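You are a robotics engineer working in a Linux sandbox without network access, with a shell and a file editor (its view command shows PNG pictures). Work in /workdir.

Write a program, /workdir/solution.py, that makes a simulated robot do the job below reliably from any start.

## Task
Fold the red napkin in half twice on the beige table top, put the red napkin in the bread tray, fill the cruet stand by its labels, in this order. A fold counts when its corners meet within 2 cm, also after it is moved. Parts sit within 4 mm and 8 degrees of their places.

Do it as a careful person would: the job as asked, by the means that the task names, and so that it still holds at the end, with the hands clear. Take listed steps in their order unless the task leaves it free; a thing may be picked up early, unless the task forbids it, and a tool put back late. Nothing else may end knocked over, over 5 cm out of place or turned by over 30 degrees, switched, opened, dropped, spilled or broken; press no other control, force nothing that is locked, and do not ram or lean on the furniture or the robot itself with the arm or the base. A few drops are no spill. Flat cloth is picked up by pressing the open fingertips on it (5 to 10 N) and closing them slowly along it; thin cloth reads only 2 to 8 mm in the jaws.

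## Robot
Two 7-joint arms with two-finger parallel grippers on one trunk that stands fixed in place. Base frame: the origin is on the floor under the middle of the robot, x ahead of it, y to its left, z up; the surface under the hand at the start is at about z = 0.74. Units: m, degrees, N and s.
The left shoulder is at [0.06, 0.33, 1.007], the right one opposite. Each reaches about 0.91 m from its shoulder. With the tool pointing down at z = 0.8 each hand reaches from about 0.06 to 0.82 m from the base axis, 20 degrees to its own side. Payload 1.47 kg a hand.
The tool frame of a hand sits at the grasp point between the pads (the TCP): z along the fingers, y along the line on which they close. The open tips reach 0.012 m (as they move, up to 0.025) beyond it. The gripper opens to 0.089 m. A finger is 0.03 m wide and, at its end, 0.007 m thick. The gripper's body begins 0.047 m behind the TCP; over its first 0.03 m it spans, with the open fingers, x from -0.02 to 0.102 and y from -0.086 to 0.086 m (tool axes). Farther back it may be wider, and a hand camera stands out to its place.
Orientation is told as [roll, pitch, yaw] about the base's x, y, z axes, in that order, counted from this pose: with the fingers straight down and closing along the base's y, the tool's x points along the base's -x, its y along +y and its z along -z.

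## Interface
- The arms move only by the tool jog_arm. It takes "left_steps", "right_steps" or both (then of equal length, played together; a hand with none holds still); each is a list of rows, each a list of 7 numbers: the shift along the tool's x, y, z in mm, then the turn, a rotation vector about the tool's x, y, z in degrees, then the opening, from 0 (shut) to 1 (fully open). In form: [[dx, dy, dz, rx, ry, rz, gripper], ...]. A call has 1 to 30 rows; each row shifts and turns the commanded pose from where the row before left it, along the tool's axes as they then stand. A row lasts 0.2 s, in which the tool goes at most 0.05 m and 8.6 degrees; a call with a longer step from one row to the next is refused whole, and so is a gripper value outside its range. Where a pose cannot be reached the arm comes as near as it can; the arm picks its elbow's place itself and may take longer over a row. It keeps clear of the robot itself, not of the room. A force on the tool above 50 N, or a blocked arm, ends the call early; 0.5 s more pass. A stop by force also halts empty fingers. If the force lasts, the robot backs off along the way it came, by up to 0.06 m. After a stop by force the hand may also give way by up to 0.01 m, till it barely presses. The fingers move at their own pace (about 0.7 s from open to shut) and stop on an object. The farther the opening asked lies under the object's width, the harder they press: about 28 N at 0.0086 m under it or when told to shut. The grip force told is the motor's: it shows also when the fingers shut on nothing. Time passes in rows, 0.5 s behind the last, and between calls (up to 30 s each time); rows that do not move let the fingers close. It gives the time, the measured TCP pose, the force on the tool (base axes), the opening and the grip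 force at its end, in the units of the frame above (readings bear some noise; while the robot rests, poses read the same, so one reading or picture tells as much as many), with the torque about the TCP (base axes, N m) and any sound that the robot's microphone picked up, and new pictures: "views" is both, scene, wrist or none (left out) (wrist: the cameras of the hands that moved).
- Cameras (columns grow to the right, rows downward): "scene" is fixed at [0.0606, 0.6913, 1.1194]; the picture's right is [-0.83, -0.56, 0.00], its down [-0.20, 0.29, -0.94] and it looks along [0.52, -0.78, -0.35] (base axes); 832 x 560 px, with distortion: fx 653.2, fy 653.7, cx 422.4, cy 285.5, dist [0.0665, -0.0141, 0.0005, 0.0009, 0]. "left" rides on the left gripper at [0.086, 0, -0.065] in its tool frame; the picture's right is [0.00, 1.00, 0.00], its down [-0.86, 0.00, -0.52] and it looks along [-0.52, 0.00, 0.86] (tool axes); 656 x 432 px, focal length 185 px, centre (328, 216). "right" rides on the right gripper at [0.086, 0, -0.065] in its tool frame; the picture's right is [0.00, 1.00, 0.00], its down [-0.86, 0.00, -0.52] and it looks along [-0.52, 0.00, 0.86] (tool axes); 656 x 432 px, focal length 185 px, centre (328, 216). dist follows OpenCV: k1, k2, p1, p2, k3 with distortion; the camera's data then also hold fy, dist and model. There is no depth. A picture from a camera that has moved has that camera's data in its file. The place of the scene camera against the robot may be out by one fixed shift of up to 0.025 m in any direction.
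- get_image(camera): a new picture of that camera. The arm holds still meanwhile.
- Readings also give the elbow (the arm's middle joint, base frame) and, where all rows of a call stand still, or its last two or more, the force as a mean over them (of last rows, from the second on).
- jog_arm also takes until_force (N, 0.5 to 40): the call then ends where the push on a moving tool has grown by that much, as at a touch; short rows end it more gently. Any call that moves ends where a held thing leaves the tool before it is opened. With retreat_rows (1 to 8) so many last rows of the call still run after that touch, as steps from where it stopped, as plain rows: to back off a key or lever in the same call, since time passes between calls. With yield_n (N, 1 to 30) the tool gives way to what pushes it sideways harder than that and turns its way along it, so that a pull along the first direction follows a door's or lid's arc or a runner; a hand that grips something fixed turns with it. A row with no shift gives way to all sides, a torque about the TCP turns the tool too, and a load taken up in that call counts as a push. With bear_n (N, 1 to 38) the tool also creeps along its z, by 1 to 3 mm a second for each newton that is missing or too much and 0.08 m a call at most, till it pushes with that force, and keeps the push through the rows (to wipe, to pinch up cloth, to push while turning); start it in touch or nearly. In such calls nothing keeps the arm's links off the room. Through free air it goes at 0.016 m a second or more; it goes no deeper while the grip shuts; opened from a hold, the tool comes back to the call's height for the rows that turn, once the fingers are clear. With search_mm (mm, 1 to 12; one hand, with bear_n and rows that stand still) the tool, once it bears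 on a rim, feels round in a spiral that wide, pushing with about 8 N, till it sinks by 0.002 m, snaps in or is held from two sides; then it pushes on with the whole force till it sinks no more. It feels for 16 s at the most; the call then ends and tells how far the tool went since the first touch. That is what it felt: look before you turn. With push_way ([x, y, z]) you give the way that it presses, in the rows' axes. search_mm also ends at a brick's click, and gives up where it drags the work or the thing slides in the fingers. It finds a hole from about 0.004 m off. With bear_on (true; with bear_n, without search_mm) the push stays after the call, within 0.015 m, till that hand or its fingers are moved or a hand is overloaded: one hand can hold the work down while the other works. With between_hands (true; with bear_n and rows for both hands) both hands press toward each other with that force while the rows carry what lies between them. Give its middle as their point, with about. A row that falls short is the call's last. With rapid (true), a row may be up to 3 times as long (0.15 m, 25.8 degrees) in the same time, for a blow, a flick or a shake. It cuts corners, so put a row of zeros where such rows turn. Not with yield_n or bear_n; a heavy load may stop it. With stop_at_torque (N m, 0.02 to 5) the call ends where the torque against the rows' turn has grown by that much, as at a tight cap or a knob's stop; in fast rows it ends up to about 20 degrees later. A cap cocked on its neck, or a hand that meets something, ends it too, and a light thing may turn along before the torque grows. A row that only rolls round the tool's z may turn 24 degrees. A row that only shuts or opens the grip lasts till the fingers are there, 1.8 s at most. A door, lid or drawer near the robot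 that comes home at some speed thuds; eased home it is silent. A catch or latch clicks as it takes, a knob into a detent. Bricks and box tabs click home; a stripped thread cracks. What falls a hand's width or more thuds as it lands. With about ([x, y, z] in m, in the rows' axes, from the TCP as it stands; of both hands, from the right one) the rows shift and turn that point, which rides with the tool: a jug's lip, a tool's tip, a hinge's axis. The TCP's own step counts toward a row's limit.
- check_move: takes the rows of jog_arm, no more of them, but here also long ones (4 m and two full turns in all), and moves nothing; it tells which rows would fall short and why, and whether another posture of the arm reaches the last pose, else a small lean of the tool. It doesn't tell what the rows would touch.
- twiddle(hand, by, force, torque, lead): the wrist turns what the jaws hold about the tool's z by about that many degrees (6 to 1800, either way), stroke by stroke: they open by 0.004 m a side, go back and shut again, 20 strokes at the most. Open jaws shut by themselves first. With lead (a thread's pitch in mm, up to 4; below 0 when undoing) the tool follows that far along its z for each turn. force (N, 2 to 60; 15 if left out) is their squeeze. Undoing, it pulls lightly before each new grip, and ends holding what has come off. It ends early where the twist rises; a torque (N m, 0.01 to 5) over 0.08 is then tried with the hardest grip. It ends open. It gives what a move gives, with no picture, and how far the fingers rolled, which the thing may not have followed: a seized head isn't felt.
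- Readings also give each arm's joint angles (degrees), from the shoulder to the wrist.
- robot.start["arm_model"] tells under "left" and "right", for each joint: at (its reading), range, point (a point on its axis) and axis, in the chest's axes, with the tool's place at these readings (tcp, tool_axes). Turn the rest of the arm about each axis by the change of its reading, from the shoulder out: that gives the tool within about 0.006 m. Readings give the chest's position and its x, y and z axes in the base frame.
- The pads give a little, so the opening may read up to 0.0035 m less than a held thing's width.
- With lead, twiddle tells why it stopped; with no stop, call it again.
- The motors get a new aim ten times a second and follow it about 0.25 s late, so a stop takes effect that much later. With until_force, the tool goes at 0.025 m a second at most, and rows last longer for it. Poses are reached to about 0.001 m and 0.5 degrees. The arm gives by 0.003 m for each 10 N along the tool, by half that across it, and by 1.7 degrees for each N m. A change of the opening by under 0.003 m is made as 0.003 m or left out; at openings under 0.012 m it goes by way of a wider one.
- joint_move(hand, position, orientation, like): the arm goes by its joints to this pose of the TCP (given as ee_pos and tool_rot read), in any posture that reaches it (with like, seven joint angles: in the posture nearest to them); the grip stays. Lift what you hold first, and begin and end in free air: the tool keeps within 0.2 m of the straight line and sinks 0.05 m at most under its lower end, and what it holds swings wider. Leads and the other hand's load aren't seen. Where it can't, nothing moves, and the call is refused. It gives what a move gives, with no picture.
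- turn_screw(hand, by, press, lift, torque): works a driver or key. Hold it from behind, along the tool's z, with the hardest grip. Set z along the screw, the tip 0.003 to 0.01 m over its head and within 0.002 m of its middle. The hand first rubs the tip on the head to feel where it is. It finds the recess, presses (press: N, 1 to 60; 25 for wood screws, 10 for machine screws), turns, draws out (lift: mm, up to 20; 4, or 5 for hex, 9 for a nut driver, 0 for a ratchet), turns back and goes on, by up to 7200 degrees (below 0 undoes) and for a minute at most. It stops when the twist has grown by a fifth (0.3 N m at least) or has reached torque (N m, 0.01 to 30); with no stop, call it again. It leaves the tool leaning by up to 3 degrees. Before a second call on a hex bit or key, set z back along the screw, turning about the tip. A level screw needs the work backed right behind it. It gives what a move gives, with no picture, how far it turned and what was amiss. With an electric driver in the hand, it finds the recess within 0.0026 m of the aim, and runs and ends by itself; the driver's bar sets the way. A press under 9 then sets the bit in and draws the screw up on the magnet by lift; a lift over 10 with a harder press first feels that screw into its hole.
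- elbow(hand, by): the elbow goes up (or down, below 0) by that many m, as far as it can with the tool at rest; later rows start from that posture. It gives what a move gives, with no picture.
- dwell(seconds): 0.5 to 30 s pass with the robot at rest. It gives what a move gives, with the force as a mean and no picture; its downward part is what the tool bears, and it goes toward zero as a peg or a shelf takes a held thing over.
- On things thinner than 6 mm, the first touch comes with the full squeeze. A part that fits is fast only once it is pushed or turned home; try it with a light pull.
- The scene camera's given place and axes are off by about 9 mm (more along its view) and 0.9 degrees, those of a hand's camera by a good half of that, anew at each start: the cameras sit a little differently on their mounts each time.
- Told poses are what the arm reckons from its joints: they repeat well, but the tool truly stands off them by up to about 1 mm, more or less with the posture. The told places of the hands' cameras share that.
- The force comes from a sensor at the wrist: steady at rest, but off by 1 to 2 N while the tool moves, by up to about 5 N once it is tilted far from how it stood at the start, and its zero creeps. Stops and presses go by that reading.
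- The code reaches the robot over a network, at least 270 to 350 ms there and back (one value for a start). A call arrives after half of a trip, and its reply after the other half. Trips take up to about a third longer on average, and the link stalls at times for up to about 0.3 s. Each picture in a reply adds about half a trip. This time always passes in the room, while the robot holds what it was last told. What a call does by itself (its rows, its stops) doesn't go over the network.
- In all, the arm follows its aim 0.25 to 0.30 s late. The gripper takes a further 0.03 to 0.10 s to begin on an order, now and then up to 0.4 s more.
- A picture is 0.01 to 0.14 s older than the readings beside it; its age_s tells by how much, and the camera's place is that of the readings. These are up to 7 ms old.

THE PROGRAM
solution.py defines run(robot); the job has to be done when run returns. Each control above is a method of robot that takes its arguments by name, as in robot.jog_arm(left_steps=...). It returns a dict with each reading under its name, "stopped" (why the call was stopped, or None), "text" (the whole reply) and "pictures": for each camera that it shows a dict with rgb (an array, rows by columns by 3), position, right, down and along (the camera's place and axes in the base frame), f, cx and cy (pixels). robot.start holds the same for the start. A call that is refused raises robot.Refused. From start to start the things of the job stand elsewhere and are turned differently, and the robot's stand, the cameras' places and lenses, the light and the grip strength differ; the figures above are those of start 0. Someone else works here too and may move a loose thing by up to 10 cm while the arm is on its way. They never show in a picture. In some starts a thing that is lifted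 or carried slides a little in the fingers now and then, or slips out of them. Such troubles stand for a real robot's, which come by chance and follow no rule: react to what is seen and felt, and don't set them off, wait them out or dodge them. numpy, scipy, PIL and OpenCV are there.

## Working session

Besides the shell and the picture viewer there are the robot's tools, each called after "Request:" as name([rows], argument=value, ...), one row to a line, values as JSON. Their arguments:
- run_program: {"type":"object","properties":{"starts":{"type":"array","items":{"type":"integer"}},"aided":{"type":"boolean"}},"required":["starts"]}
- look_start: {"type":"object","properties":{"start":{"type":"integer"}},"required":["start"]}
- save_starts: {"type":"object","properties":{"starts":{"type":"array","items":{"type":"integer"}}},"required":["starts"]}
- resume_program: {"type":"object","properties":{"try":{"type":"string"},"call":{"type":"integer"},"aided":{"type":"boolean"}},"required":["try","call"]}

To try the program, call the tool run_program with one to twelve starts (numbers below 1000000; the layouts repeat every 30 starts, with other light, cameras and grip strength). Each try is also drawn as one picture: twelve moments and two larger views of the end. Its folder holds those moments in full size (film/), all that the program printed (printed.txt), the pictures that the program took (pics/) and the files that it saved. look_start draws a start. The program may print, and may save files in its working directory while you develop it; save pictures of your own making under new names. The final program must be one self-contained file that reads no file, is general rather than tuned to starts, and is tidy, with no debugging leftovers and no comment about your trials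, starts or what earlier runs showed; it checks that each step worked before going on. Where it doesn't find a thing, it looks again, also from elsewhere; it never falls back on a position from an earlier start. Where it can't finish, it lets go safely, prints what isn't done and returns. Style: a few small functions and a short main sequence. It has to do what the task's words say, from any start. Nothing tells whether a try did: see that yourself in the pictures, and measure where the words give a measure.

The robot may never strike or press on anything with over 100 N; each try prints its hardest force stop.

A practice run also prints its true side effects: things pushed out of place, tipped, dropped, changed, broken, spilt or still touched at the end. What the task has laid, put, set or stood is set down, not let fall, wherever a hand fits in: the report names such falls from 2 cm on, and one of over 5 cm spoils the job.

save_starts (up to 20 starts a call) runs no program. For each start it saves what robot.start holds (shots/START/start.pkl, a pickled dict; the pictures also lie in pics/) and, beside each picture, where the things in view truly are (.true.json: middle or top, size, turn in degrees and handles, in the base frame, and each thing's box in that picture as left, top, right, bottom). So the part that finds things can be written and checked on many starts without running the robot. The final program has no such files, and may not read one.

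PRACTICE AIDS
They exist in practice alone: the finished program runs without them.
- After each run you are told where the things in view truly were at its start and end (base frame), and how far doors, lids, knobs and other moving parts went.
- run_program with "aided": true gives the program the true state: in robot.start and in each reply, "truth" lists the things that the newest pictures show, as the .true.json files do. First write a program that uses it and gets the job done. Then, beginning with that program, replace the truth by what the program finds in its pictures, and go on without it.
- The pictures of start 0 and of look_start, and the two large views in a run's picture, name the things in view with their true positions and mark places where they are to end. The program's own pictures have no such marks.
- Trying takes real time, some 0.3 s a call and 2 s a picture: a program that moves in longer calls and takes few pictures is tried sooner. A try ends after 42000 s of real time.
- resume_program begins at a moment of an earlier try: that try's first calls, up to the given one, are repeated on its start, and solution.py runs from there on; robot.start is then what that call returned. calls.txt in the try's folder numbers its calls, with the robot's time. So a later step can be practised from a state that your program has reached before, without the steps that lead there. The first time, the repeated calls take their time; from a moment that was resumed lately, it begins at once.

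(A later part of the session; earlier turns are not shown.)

```bash
cd /workdir; python3 w/sum.py '028*' 1 | sed 's/ #[0-9]*//g' | cut -c1-900
```

```text
028_start368  |R0 a0.218 T w29 w23  |R1 a0.485 T w16 w23  |R2 a0.621 H w20 w20  |R3 a1.014 [321 334 d459/467] S  |R4 a1.025 [326 335 d468/469] VAR 0 w20 w20 laid[17 20]  |RF1 a0.504 [5 6] CHEW [0.0079, 0.0029] w29 w23 hang<12 17 32> laid<9 12 28>  |RF2 a0.262 <8 12 28>
028_start375 STOP:right hand): the arm was blocked; the commanded pose is now the measur  |R0 a0.199 T w36 w20  |R1 a0.454 H w20 w20  |R2 a1.012 [321 328 d451/466] S  |R3 a1.01 [320 330 d453/470] VAR 0 w20 w20 laid[26 29]  |RF1 a0.508 [5 6] w48 w20 hang<9 10 26> laid<2 11 14>  |RF2 a0.261 <2 12 15>
028_start379  |R0 a0.211 T w19 w26  |R1 a0.365 H w6 w19  |R2 a0.375 H w45 w19  |R3 a0.754 H w19 w19  |R4 a1.003 [273 328 d386/470] S  |R5 a0.882 [269 331 d389/443] H w19 w19  |R6 a1.02 [325 333 d460/471] VAR 0 w26 w26 laid[12 26]  |RF1 a0.475 [6 9] CHEW [0.008, 0.0029] w19 w29 hang<26 43 73> laid<25 38 94>  |RF2 a0.27 <26 39 94>
028_start398  |R0 a0.206 T w26 w69  |R1 a0.467 H w23 w20  |R2 a0.997 [321 333 d449/475] VAR 1 w20 w23 laid[14 31]  |RF1 a0.499 [9 10] w36 w23 laid<7 14 59> free<7 16 73> stroked<5 23 84>  |RF2 a0.257 <5 23 84>
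028_start405  |R0 a0.204 T w29 w24  |R1 a0.489 H w24 w19  |R2 a0.987 [322 329 d451/470] S  |R3 a0.991 [329 333 d462/476] VAR 1 w24 w19 laid[13 29]  |RF1 a0.487 [9 11] CHEW [0.0041, 0.0187] SHORT [('left', array([  0.51 ,   0.378,   0.78 , 116.993,   1.592,  - w41 w19 laid<10 20 69> free<9 17 73> stroked<9 42 56>  |RF2 a0.263 <9 42 56>
028_start409  |R0 a0.222 T w27 w20  |R1 a0.337 T w20 w20  |R2 a0.631 H w85 w27  |R3 a0.727 H w20 w24  |R4 a0.869 [262 323 d411/422] H w20 w24  |R5 a0.895 H w24 w20  |R6 a1.022 [313 332 d451/467] S  |R7 a0.975 [321 330 d458/463] VAR 1 w20 w20 laid[20 36]  |RF1 a0.5 [8 30] SHORT [('right', array([  0.63 ,   0.056,   0.78 , -73.357,   0.356,   SHORT [('right', array([  0.626,   0.055,   0.817, -73.303,  -1.025,    |RF2 a0.5 [8 30]
028_start428  |R0 a0.21 T w27 w19  |R1 a0.421 H w19 w24  |R2 a0.889 H w19 w19  |R3 a1.026 [326 334 d458/474] VAR 2 w19 w19 laid[15 16]  |RF1 a0.487 [10 11] STOP:n row 19 (right hand): the force on the tool passed its limit at 50 N  |RF2 a0.479 [10 11]
028_start435 STOP:right hand): the arm was blocked; the commanded pose is now the measur  |R0 a0.21 T w27 w25  |R1 a0.44 H w25 w25  |R2 a1.009 [322 331 d452/471] S  |R3 a1.001 [321 331 d449/474] VAR 2 w25 w25 laid[11 32]  |RF1 a0.503 [9 10] CHEW [0.0085, 0.0075] STOP:n row 10 (right hand): the held thing left the tool; the commanded pos w20 w0  |RF2 a0.489 [6 9]
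028_start439 STOP:right hand): the force on the tool passed its limit at 72 N (the readi  |R0 a0.216 T w23 w21  |R1 a0.363 T w16 w23  |R2 a0.706 T w29 w81  |R3 a0.294 T w29 w21  |R4 a0.543 H w29 w31  |R5 a0.818 H w23 w21  |R6 a0.996 [281 332 d428/432] S  |R7 a0.998 [283 333 d431/437] H w29 w23  |R8 a1.012 [289 334 d417/457] S <run_path>.Failed: the napkin does not lie flat
028_start458 STOP:right hand): the arm was blocked (hand on something outside); the comm  |R0 a0.213 T w24 w19  |R1 a0.588 H w24 w32  |R2 a0.954 [271 330 d422/447] S  |R3 a0.969 [275 333 d435/455] H w19 w19  |R4 a1.011 [322 333 d458/465] S  |R5 a1.006 [323 333 d458/470] VAR 3 w19 w19 laid[4 31]  |RF1 a0.491 [11 16] w16 w888  |RF2 a0.289
028_start465  |R0 a0.2 T w86 w90  |R1 a0.458 H w23 w23 SHORT [('left', array([ 0.622,  0.31 ,  0.832, 90.1  ,  0.101, -0.3  ]  |R2 a0.93 S  |R3 a0.919 H w20 w20  |R4 a0.996 [327 332 d461/473] VAR 3 w23 w20 laid[16 16]  |RF1 a0.479 [8 9] w20 w889  |RF2 a0.269
028_start469  |R0 a0.216 T w23 w19  |R1 a0.332 H w23 w19  |R2 a0.695 H w23 w19  |R3 a0.981 [275 330 d438/448] S  |R4 a0.994 [274 333 d435/456] H w23 w95  |R5 a0.995 [286 333 d417/462] S  |R6 a0.983 [284 330 d416/458] VAR 3 w23 w19 laid[12 36]  |RF1 a0.495 [11 36] w27 w885 laid<29 35 73> free<29 34 73> stroked<27 34 71> <run_path>.Failed: the napkin is not in sight
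```

```bash
cd /workdir; cat w/sum.py; cat src/dev.py; cat w/q1.py; ls runs/028_start375
```

```text
import sys,re,glob
for run in sorted(glob.glob('/workdir/runs/'+sys.argv[1]),key=lambda r:[int(x) for x in re.findall(r'\d+',r)]):
    out=[];w=[]
    for l in open(run+'/log.txt'):
        if l.startswith('ROUND'):
            p=l.split(); out.append(f"\n R{p[1]} #{p[3]} a{p[5]}")
        elif l.startswith('pair'): p=l.split(); out.append(('H' if p[1]=='True' else 'S' if p[1]=='S' else 'T')+('flip' if p[2]=='True' else ''))
        elif l.startswith(('CHEW','VAR')): out.append(l.strip())
        elif ' pinched ' in l and 'NAP' not in l: out.append('w%.0f'%(1e4*float(l.split()[-1])))
        elif 'NAP' in l and 'mm' in l:
            m=[int(x) for x in re.findall(r'\d+',l.split('mm')[1])]; tag=l.split()[1]; tag='' if tag.startswith('[') else tag
            if tag in ('pinched',): continue
            if m[0]>250 and tag in ('','pull'): out.append(f'{tag}[{m[0]} {m[3]} d{m[4]}/{m[5]}]')
            elif m[1]<70 and m[2]>200: out.append(f'{tag}[{m[0]} {m[1]}]')
            elif m[5]<140: out.append(f'{tag}<{m[0]} {m[1]} {m[5]}>')
        elif 'STOP' in l and 'as much as was asked' not in l: out.append('STOP:'+l.split('STOP')[1][10:80].strip())
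        elif l.startswith(('SHORT','REFUSED','Failed','solution.Failed')) or 'Error' in l or 'Failed:' in l: out.append(l.strip()[:70])
    print(run.split('/')[-1],' '.join(out).replace('\n ',' |' if len(sys.argv)>2 else '\n '))


# ================================================================ DEV
import os, re, pickle, time, traceback
np.set_printoptions(precision=3, suppress=True, linewidth=170)
START = int(re.findall(r'start(\d+)', os.getcwd())[-1]) if 'start' in os.getcwd() else -1
TRUTH = {}
_log = open('log.txt', 'a') if START >= 0 else None
_t0 = time.time()
def log(*a):
    if _log: _log.write(' '.join(map(str, a)) + '\n'); _log.flush()
class Spy:
    def __init__(s, robot):
        s.r = robot; s.start = robot.start; s.Refused = robot.Refused; s.n = 0; s.calls = 0; s.last = robot.start; s.tag = ''; s.take(robot.start); s.rig = None
    def take(s, o):
        tr = o.get('truth')
        if tr:
            for t in (tr['things'] if isinstance(tr, dict) else tr): TRUTH[t['name']] = t
        if 'left_ee_pos' in o: s.last = o
    def __getattr__(s, name):
        def f(**kw):
            s.calls += 1
            try: o = getattr(s.r, name)(**kw)
            except s.Refused as e:
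                log('REFUSED', name, str(e)[:200]); raise
            s.take(o)
            if o.get('stopped'): log(f'  #{s.calls} t{o.get("time")} STOP', o['stopped'][:90])
            if name != 'get_image':
                m = re.findall(r'(?:sound|heard|thud|click)[^\n]*', o.get('text', ''))
                if m: log(f'  #{s.calls} SOUND', m)
            for h, p in (o.get('pictures') or {}).items():
                pickle.dump(dict(pic=p, truth=dict(TRUTH), last={k: v for k, v in s.last.items() if k not in ('pictures', 'arm_model')},
                                 shift=s.rig.shifts.get(h) if s.rig else None), open(f'shot_{s.calls:03d}_{h}_{s.tag}.pkl', 'wb'))
            return o
        return f
def say(rig, hand, tag=''):
    o = rig.reading
    log(f"#{rig.robot.calls} t{o['time']} wall{time.time()-_t0:.0f} {tag} {hand}", rig.pose(hand), 'q', rig.joints(hand).round(), 'F', o[hand + '_wrist_force'], 'w', o[hand + '_grip_width'])
def devrig(robot):
    spy = Spy(robot); rig = Rig(spy); spy.rig = rig; return rig
def nap(tag=''):
    n = TRUTH.get('red napkin')
    if n:
        c = np.array(n['own_corners']); d = np.sort([norm(a - b) for a, b in itertools.combinations(c, 2)])
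        log('  NAP', tag, n['own_corners'], 'top', n['top_z'], 'mm', (1000 * d).round().astype(int))
def peek(rig, tag, *cams):
    rig.robot.tag = tag
    for c in cams: rig.picture(c)
    for h in HANDS: say(rig, h, tag)
    if cams: nap(tag)
def dev_start(rig):
    """table from truth, calibration, hands to the look pose"""
    rig.robot.tag = 'cal'
    pics = {h: [rig.robot.start['pictures'][h]] if 'pictures' in rig.robot.start and h in rig.robot.start['pictures'] else [] for h in HANDS}
    rig.travel('left', vec(.40, .22, 1.1, 90, 0, 0)); pics['left'].append(rig.picture('left'))
    T = vec(TRUTH['beige table top']['top'][:2]); mid = T + SPREAD_AT
    rig.rest('right')
    for h, s in zip(HANDS, (1, -1)):
        rig.travel(h, vec(mid + (0, .1 * s), 1.03, 90 * s, 0, 0)); pics[h].append(rig.picture(h))
        rig.shifts[h] = calibrate(pics[h], rig.pose(h)[:3], rig.tool(h)); log('shift', h, rig.shifts[h])
    pickle.dump((T, rig.shifts), open(f'/workdir/w/state_{START}.pkl', 'wb'))
    return T
def dev_resume(rig):
    T, rig.shifts = pickle.load(open(f'/workdir/w/state_{START}.pkl', 'rb')); return T
ROUNDS = 11
TRY = int(re.findall(r'runs/(\d+)', os.getcwd())[-1]) if 'runs' in os.getcwd() else 0
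NM = dict(salt='salt cellar', pepper='pepper pot', oil='oil cruet', vinegar='vinegar cruet', herbs='herb shaker')
def true_scene(T):
    tr = TRUTH['bread tray']; st = vec(TRUTH['cruet stand']['centre'][:2])
    return Scene(T, vec(st + (.009, 0), 0), vec(tr['centre'][:2], wrap(tr['yaw'], 0, 90)), {n: vec(TRUTH[NM[n]]['centre'][:2]) for n in NM if NM[n] in TRUTH})
def look(rig, scene, tag):
    rig.robot.tag = 'look' + tag; n = look_at_napkin(rig, scene.table + SPREAD_AT); rig.picture('scene')
    log('ROUND', tag, 'call', rig.robot.calls, 'area', round(n.area, 3), side_lengths(n.corners()), n.corners().round(3).tolist()); nap(); return n
exec(open('w/dv.py').read())
import sys
ims=[];lab=[]
crop=[int(x) for x in sys.argv[3].split(',')] if sys.argv[3]!='-' else None
for pat in sys.argv[4:]:
  for f in sorted(glob.glob('runs/'+pat)):
    im=pickle.load(open(f,'rb'))['pic']['rgb'][...,::-1]; ims.append(im); lab.append(f.split('start')[1].replace('shot_','')[:-4])
sheet(ims,'w/a.jpg',int(sys.argv[1]),float(sys.argv[2]),crop=crop,labels=lab)
calls.txt
film
film.png
log.txt
pics
printed.txt
shot_002_left_cal.pkl
shot_006_left_cal.pkl
shot_008_right_cal.pkl
shot_010_left_look0.pkl
shot_011_right_look0.pkl
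shot_018_scene_hang.pkl
shot_020_left_laid.pkl
shot_021_right_laid.pkl
shot_025_left_look1.pkl
shot_026_right_look1.pkl
shot_031_scene_hang.pkl
shot_033_left_laid.pkl
shot_034_right_laid.pkl
shot_038_left_look2.pkl
shot_039_right_look2.pkl
shot_045_left_look3.pkl
shot_046_right_look3.pkl
shot_051_scene_hang.pkl
shot_053_left_half.pkl
shot_054_right_half.pkl
shot_056_left_laid.pkl
shot_057_right_laid.pkl
shot_061_left_lookF1.pkl
shot_062_right_lookF1.pkl
shot_063_scene_lookF1.pkl
shot_067_left_pinched.pkl
shot_069_scene_hang.pkl
shot_071_left_laid.pkl
shot_072_right_laid.pkl
shot_076_left_lookF2.pkl
shot_077_right_lookF2.pkl
shot_078_scene_lookF2.pkl
solution.py
```

```bash
cd /workdir; python3 w/q1.py 3 0.8 - '028_start368/shot_*_pinched.pkl' '028_start375/shot_*_pinched.pkl' '028_start379/shot_*_pinched.pkl' '028_start368/shot_08*_scene_hang.pkl' '028_start375/shot_069_scene_hang.pkl' '028_start379/shot_10*_scene_hang.pkl' '028_start368/shot_*_left_lookF2.pkl' '028_start375/shot_*_left_lookF2.pkl' '028_start379/shot_*_left_lookF2.pkl'; for s in 368 375 379; do grep -A60 'ROUND F1' runs/028_start$s/log.txt | cut -c1-220; done
```

```text
ROUND F1 call 77 area 0.504 [0.345 0.148 0.326 0.153] [[0.318, 0.053], [0.635, 0.189], [0.566, 0.32], [0.265, 0.197]]
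  NAP  [[0.57, 0.325, 0.735], [0.573, 0.329, 0.736], [0.265, 0.2, 0.74], [0.267, 0.194, 0.74]] top 0.755 mm [  5   6 330 330 334 334]
CHEW [0.0079, 0.0029]
#83 t191.6 wall3341 pinched left [  0.426   0.242   0.781 111.8    -0.037   0.093] q [  5.   4.   9. 148.  -2.  28. 126.] F [0.2, -0.2, -0.2] w 0.0029
#83 t191.6 wall3341 pinched right [  0.468   0.131   0.781 -68.085  -3.282   7.626] q [ 42.  39.   6.  95.   6.  43. 110.] F [0.0, -0.1, -0.6] w 0.0023
  NAP pinched [[0.558, 0.315, 0.74], [0.557, 0.321, 0.74], [0.283, 0.202, 0.741], [0.284, 0.192, 0.741]] top 0.776 mm [  6  10 297 299 300 302]
#85 t195.7 wall3472 hang left [  0.545   0.29    0.924 112.3    -0.278  -0.114] q [  0.   6.   4. 117.  -0.  57. 117.] F [0.1, -0.3, -0.2] w 0.0029
#85 t195.7 wall3472 hang right [  0.586   0.177   0.924 -67.926   2.849  12.952] q [ 40.  50.   4.  54.   5.  66. 108.] F [-0.5, -0.3, -0.2] w 0.0023
  NAP hang [[0.536, 0.292, 0.743], [0.54, 0.307, 0.751], [0.511, 0.294, 0.751], [0.517, 0.285, 0.746]] top 0.918 mm [12 17 20 26 32 32]
#88 t200.1 wall3636 laid left [  0.341   0.207   0.77  111.8     0.093   0.037] q [ 10.  -5.  15. 162.   3.  23. 133.] F [0.1, -0.4, 0.0] w 0.0029
#88 t200.1 wall3636 laid right [  0.385   0.097   0.772 -68.414  -2.758   7.512] q [ 45.  27.   6. 117.   8.  32. 112.] F [0.3, -0.2, 1.6] w 0.0023
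  NAP laid [[0.471, 0.283, 0.741], [0.468, 0.291, 0.741], [0.447, 0.283, 0.741], [0.472, 0.271, 0.741]] top 0.766 mm [ 9 12 20 22 24 28]
ROUND F2 call 94 area 0.262 [0.16  0.147 0.158 0.171] [[0.391, 0.074], [0.531, 0.152], [0.47, 0.285], [0.322, 0.231]]
  NAP  [[0.471, 0.284, 0.741], [0.469, 0.292, 0.741], [0.447, 0.283, 0.741], [0.473, 0.272, 0.741]] top 0.767 mm [ 8 12 20 24 24 28]
ROUND F1 call 63 area 0.508 [0.331 0.152 0.317 0.158] [[0.314, 0.147], [0.616, 0.282], [0.552, 0.421], [0.26, 0.296]]
  NAP  [[0.555, 0.421, 0.741], [0.557, 0.417, 0.74], [0.255, 0.292, 0.732], [0.256, 0.29, 0.738]] top 0.754 mm [  5   6 326 327 327 327]
#67 t151.2 wall2362 pinched left [  0.411   0.347   0.781 113.3     0.131  -0.052] q [ -2.   0.  -0. 153.   0.  26. 110.] F [-0.2, 0.1, 0.0] w 0.0048
#67 t151.2 wall2362 pinched right [  0.459   0.233   0.779 -66.8    -3.033   7.077] q [ 52.  54.   1.  69.   7.  54. 116.] F [0.0, 0.0, 0.1] w 0.002
  NAP pinched [[0.544, 0.411, 0.742], [0.547, 0.404, 0.741], [0.272, 0.298, 0.741], [0.273, 0.296, 0.742]] top 0.772 mm [  2   8 294 295 295 295]
#69 t155.3 wall2524 hang left [  0.531   0.397   0.924 112.801  -0.301   0.199] q [ -5.   4.  -3. 120.  -0.  57. 105.] F [-0.1, 0.1, 0.3] w 0.0048
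#69 t155.3 wall2524 hang right [  0.574   0.277   0.92  -66.757  11.01   24.169] q [ 47.  55.   1.  51.   9.  49. 110.] F [0.4, 0.0, -1.9] w 0.002
  NAP hang [[0.537, 0.399, 0.746], [0.544, 0.393, 0.742], [0.52, 0.39, 0.741], [0.519, 0.394, 0.749]] top 0.917 mm [ 9 10 19 20 24 26]
#72 t159.8 wall2708 laid left [  0.329   0.311   0.771 113.2    -0.013  -0.223] q [  0. -12.   4. 169.   3.  23. 115.] F [0.0, 0.3, 1.1] w 0.0052
#72 t159.8 wall2708 laid right [  0.376   0.2     0.774 -67.207  -3.124   7.69 ] q [ 56.  39.   2.  96.   9.  40. 118.] F [0.7, 0.3, 2.9] w 0.002
  NAP laid [[0.47, 0.374, 0.741], [0.476, 0.363, 0.742], [0.474, 0.364, 0.741], [0.462, 0.364, 0.741]] top 0.769 mm [ 2 11 12 13 13 14]
ROUND F2 call 78 area 0.261 [0.155 0.159 0.155 0.16 ] [[0.386, 0.18], [0.528, 0.241], [0.46, 0.385], [0.318, 0.324]]
  NAP  [[0.468, 0.385, 0.742], [0.475, 0.373, 0.742], [0.473, 0.374, 0.741], [0.461, 0.372, 0.741]] top 0.765 mm [ 2 12 12 14 14 15]
ROUND F1 call 101 area 0.475 [0.341 0.156 0.326 0.119] [[0.247, 0.054], [0.561, 0.188], [0.493, 0.328], [0.209, 0.167]]
  NAP  [[0.492, 0.328, 0.736], [0.496, 0.32, 0.738], [0.202, 0.198, 0.723], [0.2, 0.192, 0.722]] top 0.756 mm [  6   9 318 319 322 323]
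CHEW [0.008, 0.0029]
#107 t259.3 wall4438 pinched left [  0.362   0.235   0.783 119.7    -0.099   0.174] q [-11.  -7.  30. 160.   8.  26. 132.] F [0.4, -0.4, 0.0] w 0.0019
#107 t259.3 wall4438 pinched right [  0.412   0.141   0.781 -60.407  -3.667   6.658] q [ 71.  37. -23. 101.  30.  45.  92.] F [0.1, 0.0, -0.6] w 0.0029
  NAP pinched [[0.478, 0.32, 0.74], [0.493, 0.304, 0.741], [0.206, 0.189, 0.739], [0.214, 0.199, 0.741]] top 0.775 mm [ 13  22 290 298 302 309]
#109 t263.6 wall4568 hang left [  0.506   0.318   0.923 119.5    -0.038  -0.136] q [-17.  -2.  19. 126.   1.  55. 120.] F [0.8, -1.6, 0.1] w 0.0019
#109 t263.6 wall4568 hang right [  0.558   0.221   0.923 -60.403   1.146  12.991] q [ 53.  58. -21.  41.  28.  74.  98.] F [-0.4, 0.8, -0.7] w 0.0029
  NAP hang [[0.519, 0.328, 0.746], [0.526, 0.279, 0.741], [0.485, 0.29, 0.745], [0.509, 0.347, 0.76]] top 0.916 mm [26 43 50 51 64 73]
#112 t268.1 wall4727 laid left [  0.315   0.208   0.772 119.5     0.      0.   ] q [ -3. -11.  32. 166.  15.  23. 135.] F [0.1, 0.2, 0.4] w 0.0019
#112 t268.1 wall4727 laid right [  0.367   0.117   0.772 -60.514  -3.765   7.062] q [ 75.  30. -23. 114.  31.  38.  92.] F [0.4, 0.4, 1.0] w 0.0029
  NAP laid [[0.436, 0.294, 0.741], [0.478, 0.255, 0.753], [0.442, 0.27, 0.742], [0.401, 0.308, 0.744]] top 0.766 mm [25 38 41 56 59 94]
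ROUND F2 call 118 area 0.27 [0.13  0.2   0.124 0.152] [[0.374, 0.101], [0.5, 0.133], [0.396, 0.304], [0.296, 0.232]]
  NAP  [[0.439, 0.297, 0.741], [0.48, 0.257, 0.752], [0.442, 0.271, 0.744], [0.402, 0.309, 0.744]] top 0.764 mm [26 39 41 55 58 94]
```

View /workdir/w/a.jpg

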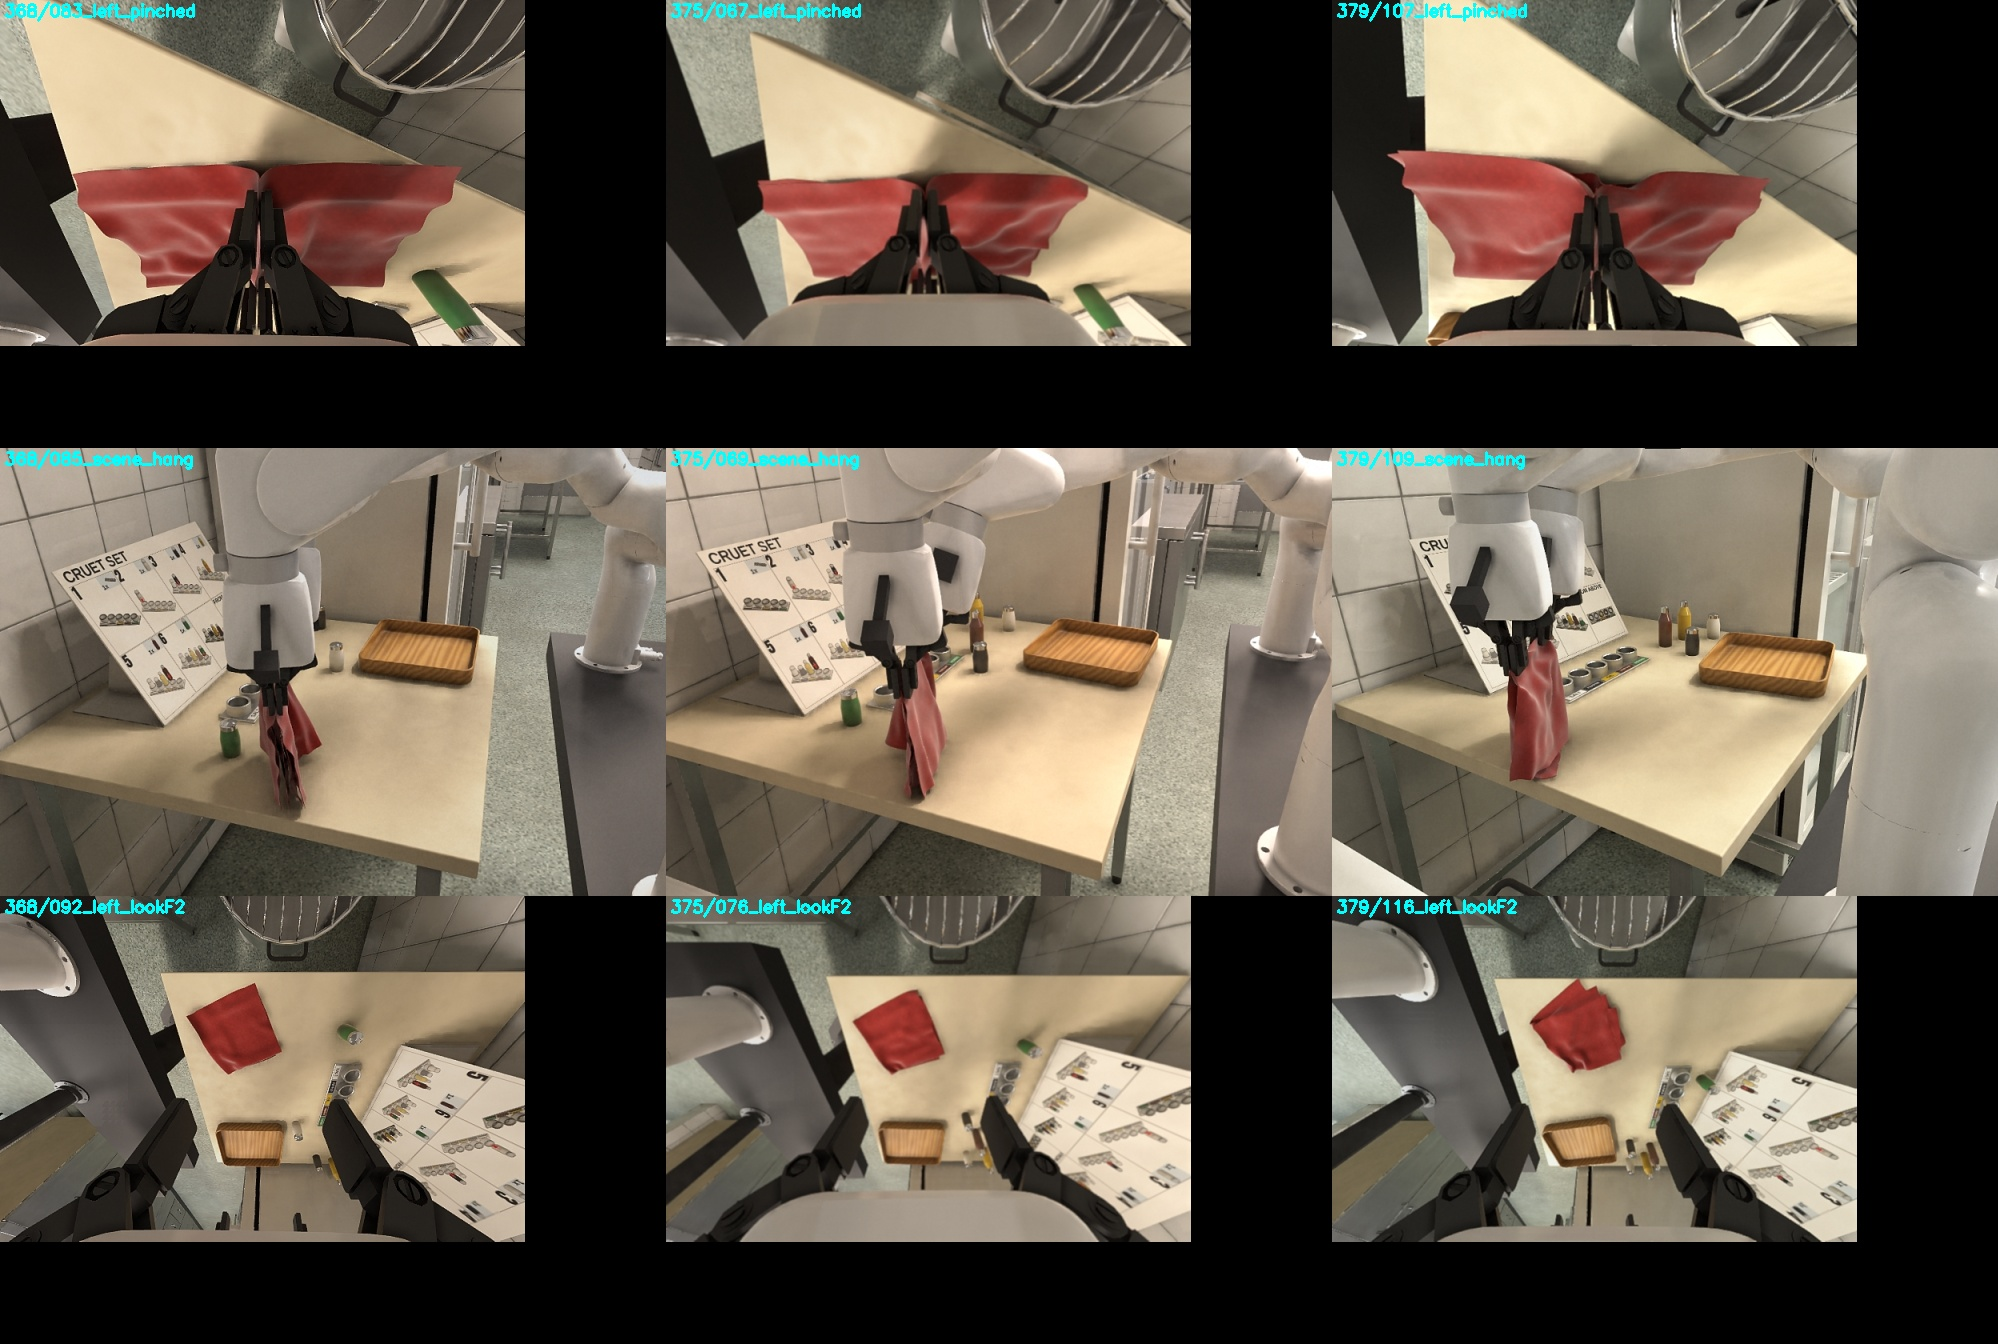

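```bash
cd /workdir; for r in runs/007_start1 runs/007_start5; do grep -o 't[0-9.]* wall[0-9]*' $r/log.txt | awk 'NR%8==1' | tr '\n' ';'; echo; done; ls runs | grep 007 | tr '\n' ' '; cat src/a_base.py src/b_rig.py
```

```text
t2.5 wall9;t38.4 wall152;t93.5 wall427;t137.8 wall584;
t2.4 wall5;t37.6 wall130;t88.7 wall360;t148.1 wall606;t197.0 wall753;
007_start0 007_start1 007_start10 007_start12 007_start17 007_start19 007_start20 007_start22 007_start25 007_start26 007_start27 007_start5 """Fold the napkin in half twice, lay it in the bread tray, then fill the cruet stand.

Lengths are in metres and angles in degrees, in the base frame. A hand's pose is
(x, y, z, spin, lean_x, lean_y): spin is the bearing of the camera side of the hand, and
lean is how far the fingers point towards +x and +y instead of straight down.
"""
import itertools

import cv2
import numpy as np
from scipy.ndimage import gaussian_filter1d, map_coordinates, minimum_filter1d
from scipy.optimize import least_squares, linear_sum_assignment
from scipy.spatial.transform import Rotation

HANDS = ("left", "right")
TABLE_Z = 0.74
OPEN = 0.0887
DOWN = np.diag([-1.0, 1.0, -1.0])


class Failed(Exception):
    """A step could not be finished."""


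# ---------------------------------------------------------------- geometry

def vec(*parts):
    return np.hstack(parts).astype(float)


def norm(v):
    return np.linalg.norm(v, axis=-1)


def unit(v):
    return v / np.maximum(norm(v), 1e-9)[..., None]


def heading(angle):
    return np.stack([np.cos(np.radians(angle)), np.sin(np.radians(angle))], -1)


def bearing(v):
    return np.degrees(np.arctan2(v[..., 1], v[..., 0]))


def wrap(angle, middle=0, period=360):
    return (angle - middle + period / 2) % period + middle - period / 2


def grid(*ranges):
    return np.stack(np.meshgrid(*ranges, indexing="ij"), -1).reshape(-1, len(ranges))


def turned(rotvec):
    return Rotation.from_rotvec(rotvec, degrees=True).as_matrix()


def tool_axes(pose):
    """The tool's x, y and z as columns, for one pose or many."""
    spin, lean_x, lean_y = np.moveaxis(pose[..., 3:6], -1, 0)
    return (turned(np.stack([lean_y, -lean_x, 0 * spin], -1))
            @ turned(np.stack([0 * spin, 0 * spin, spin + 180], -1)) @ DOWN)


def box(centre, half, rotvec=(0, 0, 0), rounding=0.0):
    return vec(centre), vec(half), turned(rotvec), rounding


def distance_to(points, boxes):
    """Signed distance from each point to the nearest box."""
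    nearest = np.full(points.shape[:-1], 1.0)
    for centre, half, axes, rounding in boxes:
        out = np.abs((points - centre) @ axes) - half
        nearest = np.minimum(nearest, norm(np.maximum(out, 0)) + np.minimum(out.max(-1), 0) - rounding)
    return nearest


# ---------------------------------------------------------------- kinematics

class Arm:
    """Kinematics and bulk of one arm; every method works on many postures at once."""

    def __init__(self, start, hand):
        model, chest = start["arm_model"][hand], vec(start["chest position"])
        self.sign = 1 if hand == "left" else -1
        self.points, self.axes = np.array(model["point"]) + chest, unit(np.array(model["axis"]))
        self.tcp, self.tool = model["tcp"] + chest, np.array(model["tool_axes"]).T
        self.zero, self.limits = vec(model["at"]), np.array(model["range"]) + [6, -6]
        self.shoulder = self.points[0]

    def forward(self, joints):
        """TCP, tool axes, and the point and axis of each joint."""
        rot, shift = np.tile(np.eye(3), (len(joints), 1, 1)), np.zeros((len(joints), 3))
        points, axes = [], []
        for point, axis, angle in zip(self.points, self.axes, (joints - self.zero).T):
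            points.append(rot @ point + shift)
            axes.append(rot @ axis)
            rot = rot @ turned(np.outer(angle, axis))
            shift = points[-1] - rot @ point
        return rot @ self.tcp + shift, rot @ self.tool, np.stack(points, 1), np.stack(axes, 1)

    def inverse(self, poses, swing):
        """Joint angles with the third one held at swing, and whether they reach the poses."""
        outward, goal = bearing(poses[:, :2] - self.shoulder[:2]), tool_axes(poses)
        joints = np.tile(vec(0, 15, 0, 95, 0, 60, 0), (len(poses), 1))
        joints[:, 2] = swing
        joints[:, 0] = -self.sign * outward - 0.7 * joints[:, 2]
        joints[:, 6] = self.sign * (poses[:, 3] - outward)
        for _ in range(25):
            tcp, tool, points, axes = self.forward(joints)
            error = np.c_[poses[:, :3] - tcp, 0.3 * Rotation.from_matrix(goal @ tool.mT).as_rotvec()]
            slopes = np.concatenate([np.cross(axes, tcp[:, None] - points), 0.3 * axes], 2)
            slopes[:, 2] = 0
            step = np.degrees(slopes @ np.linalg.solve(slopes.mT @ slopes + 2e-4 * np.eye(6), error[..., None]))[..., 0]
            joints = np.clip(joints + step / np.maximum(1, norm(step) / 30)[:, None], *self.limits.T)
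        return joints, (norm(error) < 0.001) & (joints[:, 3] > 30) & (joints[:, 5] > 8)

    def clearance(self, joints, opening, boxes):
        """Least distance from the arm and its hand to the boxes; the arm counts with a margin."""
        tcp, tool, points, axes = self.forward(joints)
        elbow, wrist = points[:, 3], points[:, 5]
        knee = wrist - axes[:, 4] * ((wrist - elbow) * axes[:, 4]).sum(1, keepdims=True)
        spine = np.stack([elbow, knee, 0.7 * knee + 0.3 * wrist, 0.4 * knee + 0.6 * wrist, wrist], 1)
        links = np.concatenate([spine, spine - 0.08 * axes[:, [3, 3, 3, 5, 5]], points[:, 6:]], 1)
        hand, radii = hand_balls(tcp, tool, opening)
        return np.minimum((distance_to(links, boxes) - 0.066).min(1), (distance_to(hand, boxes) - radii).min(1))


def hand_balls(tcp, tool, opening):
    """Centres and radii of balls that cover a hand with its camera."""
    finger = [(x, side * (opening / 2 + y), z, r) for x in (-0.011, 0.011) for side in (-1, 1)
              for y, z, r in ((0.004, 0.02, 0.005), (0.004, 0.005, 0.005), (0.018, -0.018, 0.011),
                              (0.025, -0.035, 0.012), (0.03, -0.052, 0.012))]
    body = [(0, y, z, 0.04) for y in (-0.022, 0.022) for z in (-0.105, -0.14)]
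    balls = np.array(finger + body + [(0.086, 0, -0.07, 0.03), (0.06, 0, -0.11, 0.02)])
    return tcp[..., None, :] + balls[:, :3] @ tool.mT, balls[:, 3]


def furniture(table):
    """Keep-out zones round the table's middle: the cabinet, its handle, the mixer and the leaflet."""
    middle = vec(table, TABLE_Z)
    return [box(middle + (0.25, -0.895, 0), (0.5, 0.5, 2)), box(middle + (-0.28, -0.92, 0), (0.04, 0.5, 0.52)),
            box(middle + (-0.1, 0.75, 0), (0.25, 0.3, 0.2)),
            box(middle + (0.235, 0.035, 0.124), (0.17, 0.285, 0.01), (0, -54, 0))]


# ---------------------------------------------------------------- cameras

class View:
    """One picture of a hand's camera, whose place is put right by shift (picture axes)."""

    def __init__(self, picture, shift=(0, 0, 0)):
        self.rgb = picture["rgb"].astype(np.float32)
        self.axes = np.c_[picture["right"], picture["down"], picture["along"]]
        self.position = picture["position"] + self.axes @ shift
        self.focal, self.middle = picture["f"], vec(picture["cx"], picture["cy"])
        self.clear = np.ones(self.rgb.shape[:2], np.float32)
        self.tones = np.log(self.rgb + 20)
        smooth = cv2.GaussianBlur(self.tones, (0, 0), 0.6)
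        down, right = np.gradient(smooth, axis=(0, 1))
        self.slopes = np.stack([(right * right).sum(2), (right * down).sum(2), (down * down).sum(2)], -1)

    def hide_fingers(self, tcp, tool, width):
        """Mark the pixels that the fingers, and anything between them, may cover."""
        tip, half = 0.012 if width > 0.085 else 0.026, width / 2
        finger = np.array([(0.017, 0, 0), (0.017, 0.011, 0), (0.017, 0.014, -0.025), (0.02, 0.04, -0.036),
                           (0.02, 0.05, -0.055), (-0.017, 0, -0.055), (-0.017, -0.001, 0)]) + (0, half, tip)
        shapes = [self.project(tcp + finger * (1, side, 1) @ tool.T).astype(np.int32) for side in (-1, 1)]
        for shape in shapes if width > 0.045 else [np.concatenate(shapes)]:
            cv2.fillConvexPoly(self.clear, cv2.convexHull(shape), 0)
        self.clear[shapes[0][3, 1]:] = 0
        return self

    def project(self, points):
        rays = (points - self.position) @ self.axes
        return self.middle + self.focal * rays[..., :2] / np.maximum(rays[..., 2:], 1e-3)

    def sample(self, image, points):
        """An image derived from the picture, read at these points; 0 outside it."""
        pixels = self.project(points).astype(np.float32).reshape(-1, 1, 2)
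        parts = [cv2.remap(image, pixels[i:i + 30000], None, cv2.INTER_LINEAR) for i in range(0, len(pixels), 30000)]
        return np.concatenate(parts).reshape(points.shape[:-1] + image.shape[2:])

    def sees(self, points):
        return self.sample(self.clear, points) > 0.99


# Stretches of an open finger's outline as its camera sees it (tool axes, mm).
FINGER_OUTLINE = np.array([[(15, 50.2, 10.1), (15, 48, 10.1)], [(10, 44.5, 10), (-10, 44.5, 10)],
                           [(-15, 44.9, 7), (-15, 44.9, -16)], [(15, 53.1, -18), (15, 52.7, -6)],
                           [(15, 52.1, 2), (15, 52, 9)]]) / 1000


def calibrate(pictures, tcp, tool):
    """The camera's shift on its mount, from where its open fingers show in the pictures."""
    view = View(pictures[-1])
    bright = np.max([p["rgb"].mean(2) for p in pictures], 0)
    lines = tcp + np.stack([FINGER_OUTLINE, FINGER_OUTLINE[:, ::-1] * (1, -1, 1)]).reshape(-1, 2, 3) @ tool.T
    points = np.linspace(lines[:, 0], lines[:, 1], 5, axis=1).reshape(-1, 3)
    along = unit(view.project(lines[:, 1]) - view.project(lines[:, 0])).repeat(5, 0)
    outward = np.c_[-along[:, 1], along[:, 0]]

    def pixels(shift):
        return view.project(points - (shift @ view.axes.T)[..., None, :])

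    def shade(where):
        return map_coordinates(bright, [where[..., 1], where[..., 0]], order=1) + 10

    shifts = grid(*[np.arange(-0.021, 0.022, 0.0015)] * 3)
    contrast = np.log(shade(pixels(shifts) + 1.5 * outward) / shade(pixels(shifts) - 1.5 * outward))
    shift, steps = shifts[contrast.sum(1).argmax()], np.linspace(-3, 3, 25)
    for _ in range(3):
        rise = np.maximum(np.diff(shade(pixels(shift)[:, None] + steps[:, None] * outward[:, None])), 0) ** 2 + 1e-6
        edge = pixels(shift) + outward * (rise @ (steps[1:] + steps[:-1]) / 2 / rise.sum(1))[:, None]
        shift = least_squares(lambda mm: ((pixels(mm / 1000) - edge) * outward).sum(1), shift * 1000,
                              loss="soft_l1", f_scale=0.4).x / 1000
    return shift


# ---------------------------------------------------------------- motion

class Rig:
    """The robot, its latest readings and what is known about its cameras."""

    def __init__(self, robot):
        self.robot, self.reading = robot, robot.start
        self.arms = {hand: Arm(robot.start, hand) for hand in HANDS}
        self.opening = dict.fromkeys(HANDS, OPEN)
        self.shifts = dict.fromkeys(HANDS, np.zeros(3))

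    def call(self, control, **arguments):
        self.reading = getattr(self.robot, control)(**arguments)
        return self.reading["stopped"]

    def joints(self, hand):
        return vec(self.reading[hand + "_joint angles"])

    def width(self, hand):
        return self.reading[hand + "_grip_width"]

    def tool(self, hand):
        return Rotation.from_euler("xyz", self.reading[hand + "_tool_rot"], degrees=True).as_matrix() @ DOWN

    def pose(self, hand):
        tcp, tool = vec(self.reading[hand + "_ee_pos"]), self.tool(hand)
        lean = np.degrees(np.arccos(min(1, -tool[2, 2]))) * unit(tool[:2, 2])
        spin = bearing(turned([-lean[1], lean[0], 0]) @ tool[:, 0])
        arm = self.arms[hand]
        return vec(tcp, wrap(spin, bearing(tcp - arm.shoulder) + arm.sign * self.joints(hand)[6]), lean)

    def picture(self, hand):
        return self.robot.get_image(camera=hand)["pictures"][hand]

    def look(self, hand):
        view = View(self.picture(hand), self.shifts[hand])
        return view.hide_fingers(self.pose(hand)[:3], self.tool(hand), self.width(hand))

    def move(self, ways, step=0.04, **options):
        """Take each hand along straight lines through its waypoints; returns why it stopped early, if it did.

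        A waypoint may give: to (the pose or its first part), by (a shift), z, spin, lean, opening, rows.
        """
        ways = {hand: way if isinstance(way, list) else [way] for hand, way in ways.items()}
        paths = {hand: [vec(self.pose(hand), self.opening[hand])] for hand in ways}
        for points in itertools.zip_longest(*ways.values(), fillvalue={}):
            goals = [waypoint(path[-1], point) for path, point in zip(paths.values(), points)]
            spans = [goal - path[-1] for path, goal in zip(paths.values(), goals)]
            count = max([p.get("rows", 1) for p in points] + [norm(s[:3]) / step for s in spans]
                        + [(abs(s[3]) + norm(s[4:6])) / 8 for s in spans])
            for path, goal in zip(paths.values(), goals):
                path.extend(np.linspace(path[-1], goal, int(np.ceil(count)) + 1)[1:])
        rows = {hand: as_rows(np.array(path)) for hand, path in paths.items()}
        for first in range(0, len(next(iter(rows.values()))), 30):
            part = {hand: rows[hand][first:first + 30] for hand in rows}
            stopped = self.call("jog_arm", **{hand + "_steps": part[hand] for hand in part}, **options)
            self.opening.update({hand: part[hand][-1][6] * OPEN for hand in part})
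            if stopped:
                return stopped
            slack = 0.03 if "bear_n" in options else 0.012
            if any(norm(self.pose(hand)[:3] - paths[hand][first + len(part[hand])][:3]) > slack for hand in part):
                log('SHORT', [(h, self.pose(h), paths[h][-1]) for h in part])
                return "fell short"
        return None

    def swing_to(self, hand, joints):
        """Go to a posture by the joints."""
        tcp, tool = self.arms[hand].forward(joints[None])[:2]
        angles = Rotation.from_matrix(tool[0] @ DOWN).as_euler("xyz", degrees=True)
        return self.call("joint_move", hand=hand, position=tcp[0].tolist(), orientation=angles.tolist(),
                         like=joints.tolist())

    def travel(self, hand, pose, boxes=()):
        """Go to a pose through free air, with the elbow as square as the boxes allow."""
        swings = vec(0, -20, -40)
        joints, reached = self.arms[hand].inverse(np.tile(pose, (3, 1)), swings)
        room = np.minimum(self.arms[hand].clearance(joints, OPEN, boxes), 0.03) + 1e-4 * swings
        return self.swing_to(hand, joints[np.where(reached, room, -1).argmax()])

    def rest(self, hand):
        """Bring a raised hand to its resting place, out of the other one's way; the right arm folds up first."""
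        if hand == "left":
            postures = self.arms[hand].inverse(vec(0.28, 0.42, 1.1, 20, 0, 0)[None], 0)[0]
        else:
            postures = [vec(base, -45, 0, 90, 0, 135, 90) for base in (min(self.joints(hand)[0], 30), 30)]
        for joints in postures:
            if np.abs(joints - self.joints(hand)).max() > 3:
                self.swing_to(hand, joints)


def waypoint(state, point):
    """The pose and opening that a waypoint asks for, starting from state."""
    state = state.copy()
    for key, first in (("to", 0), ("z", 2), ("spin", 3), ("lean", 4), ("opening", 6)):
        if key in point:
            state[first:first + np.size(point[key])] = point[key]
    state[:3] += point.get("by", 0)
    return state


def as_rows(path):
    tools = tool_axes(path)
    shifts = (np.diff(path[:, :3], axis=0)[:, None] @ tools[:-1])[:, 0]
    turns = Rotation.from_matrix(tools[:-1].mT @ tools[1:]).as_rotvec(degrees=True)
    return np.c_[1000 * shifts, turns, np.clip(path[1:, 6] / OPEN, 0, 1)].tolist()
```

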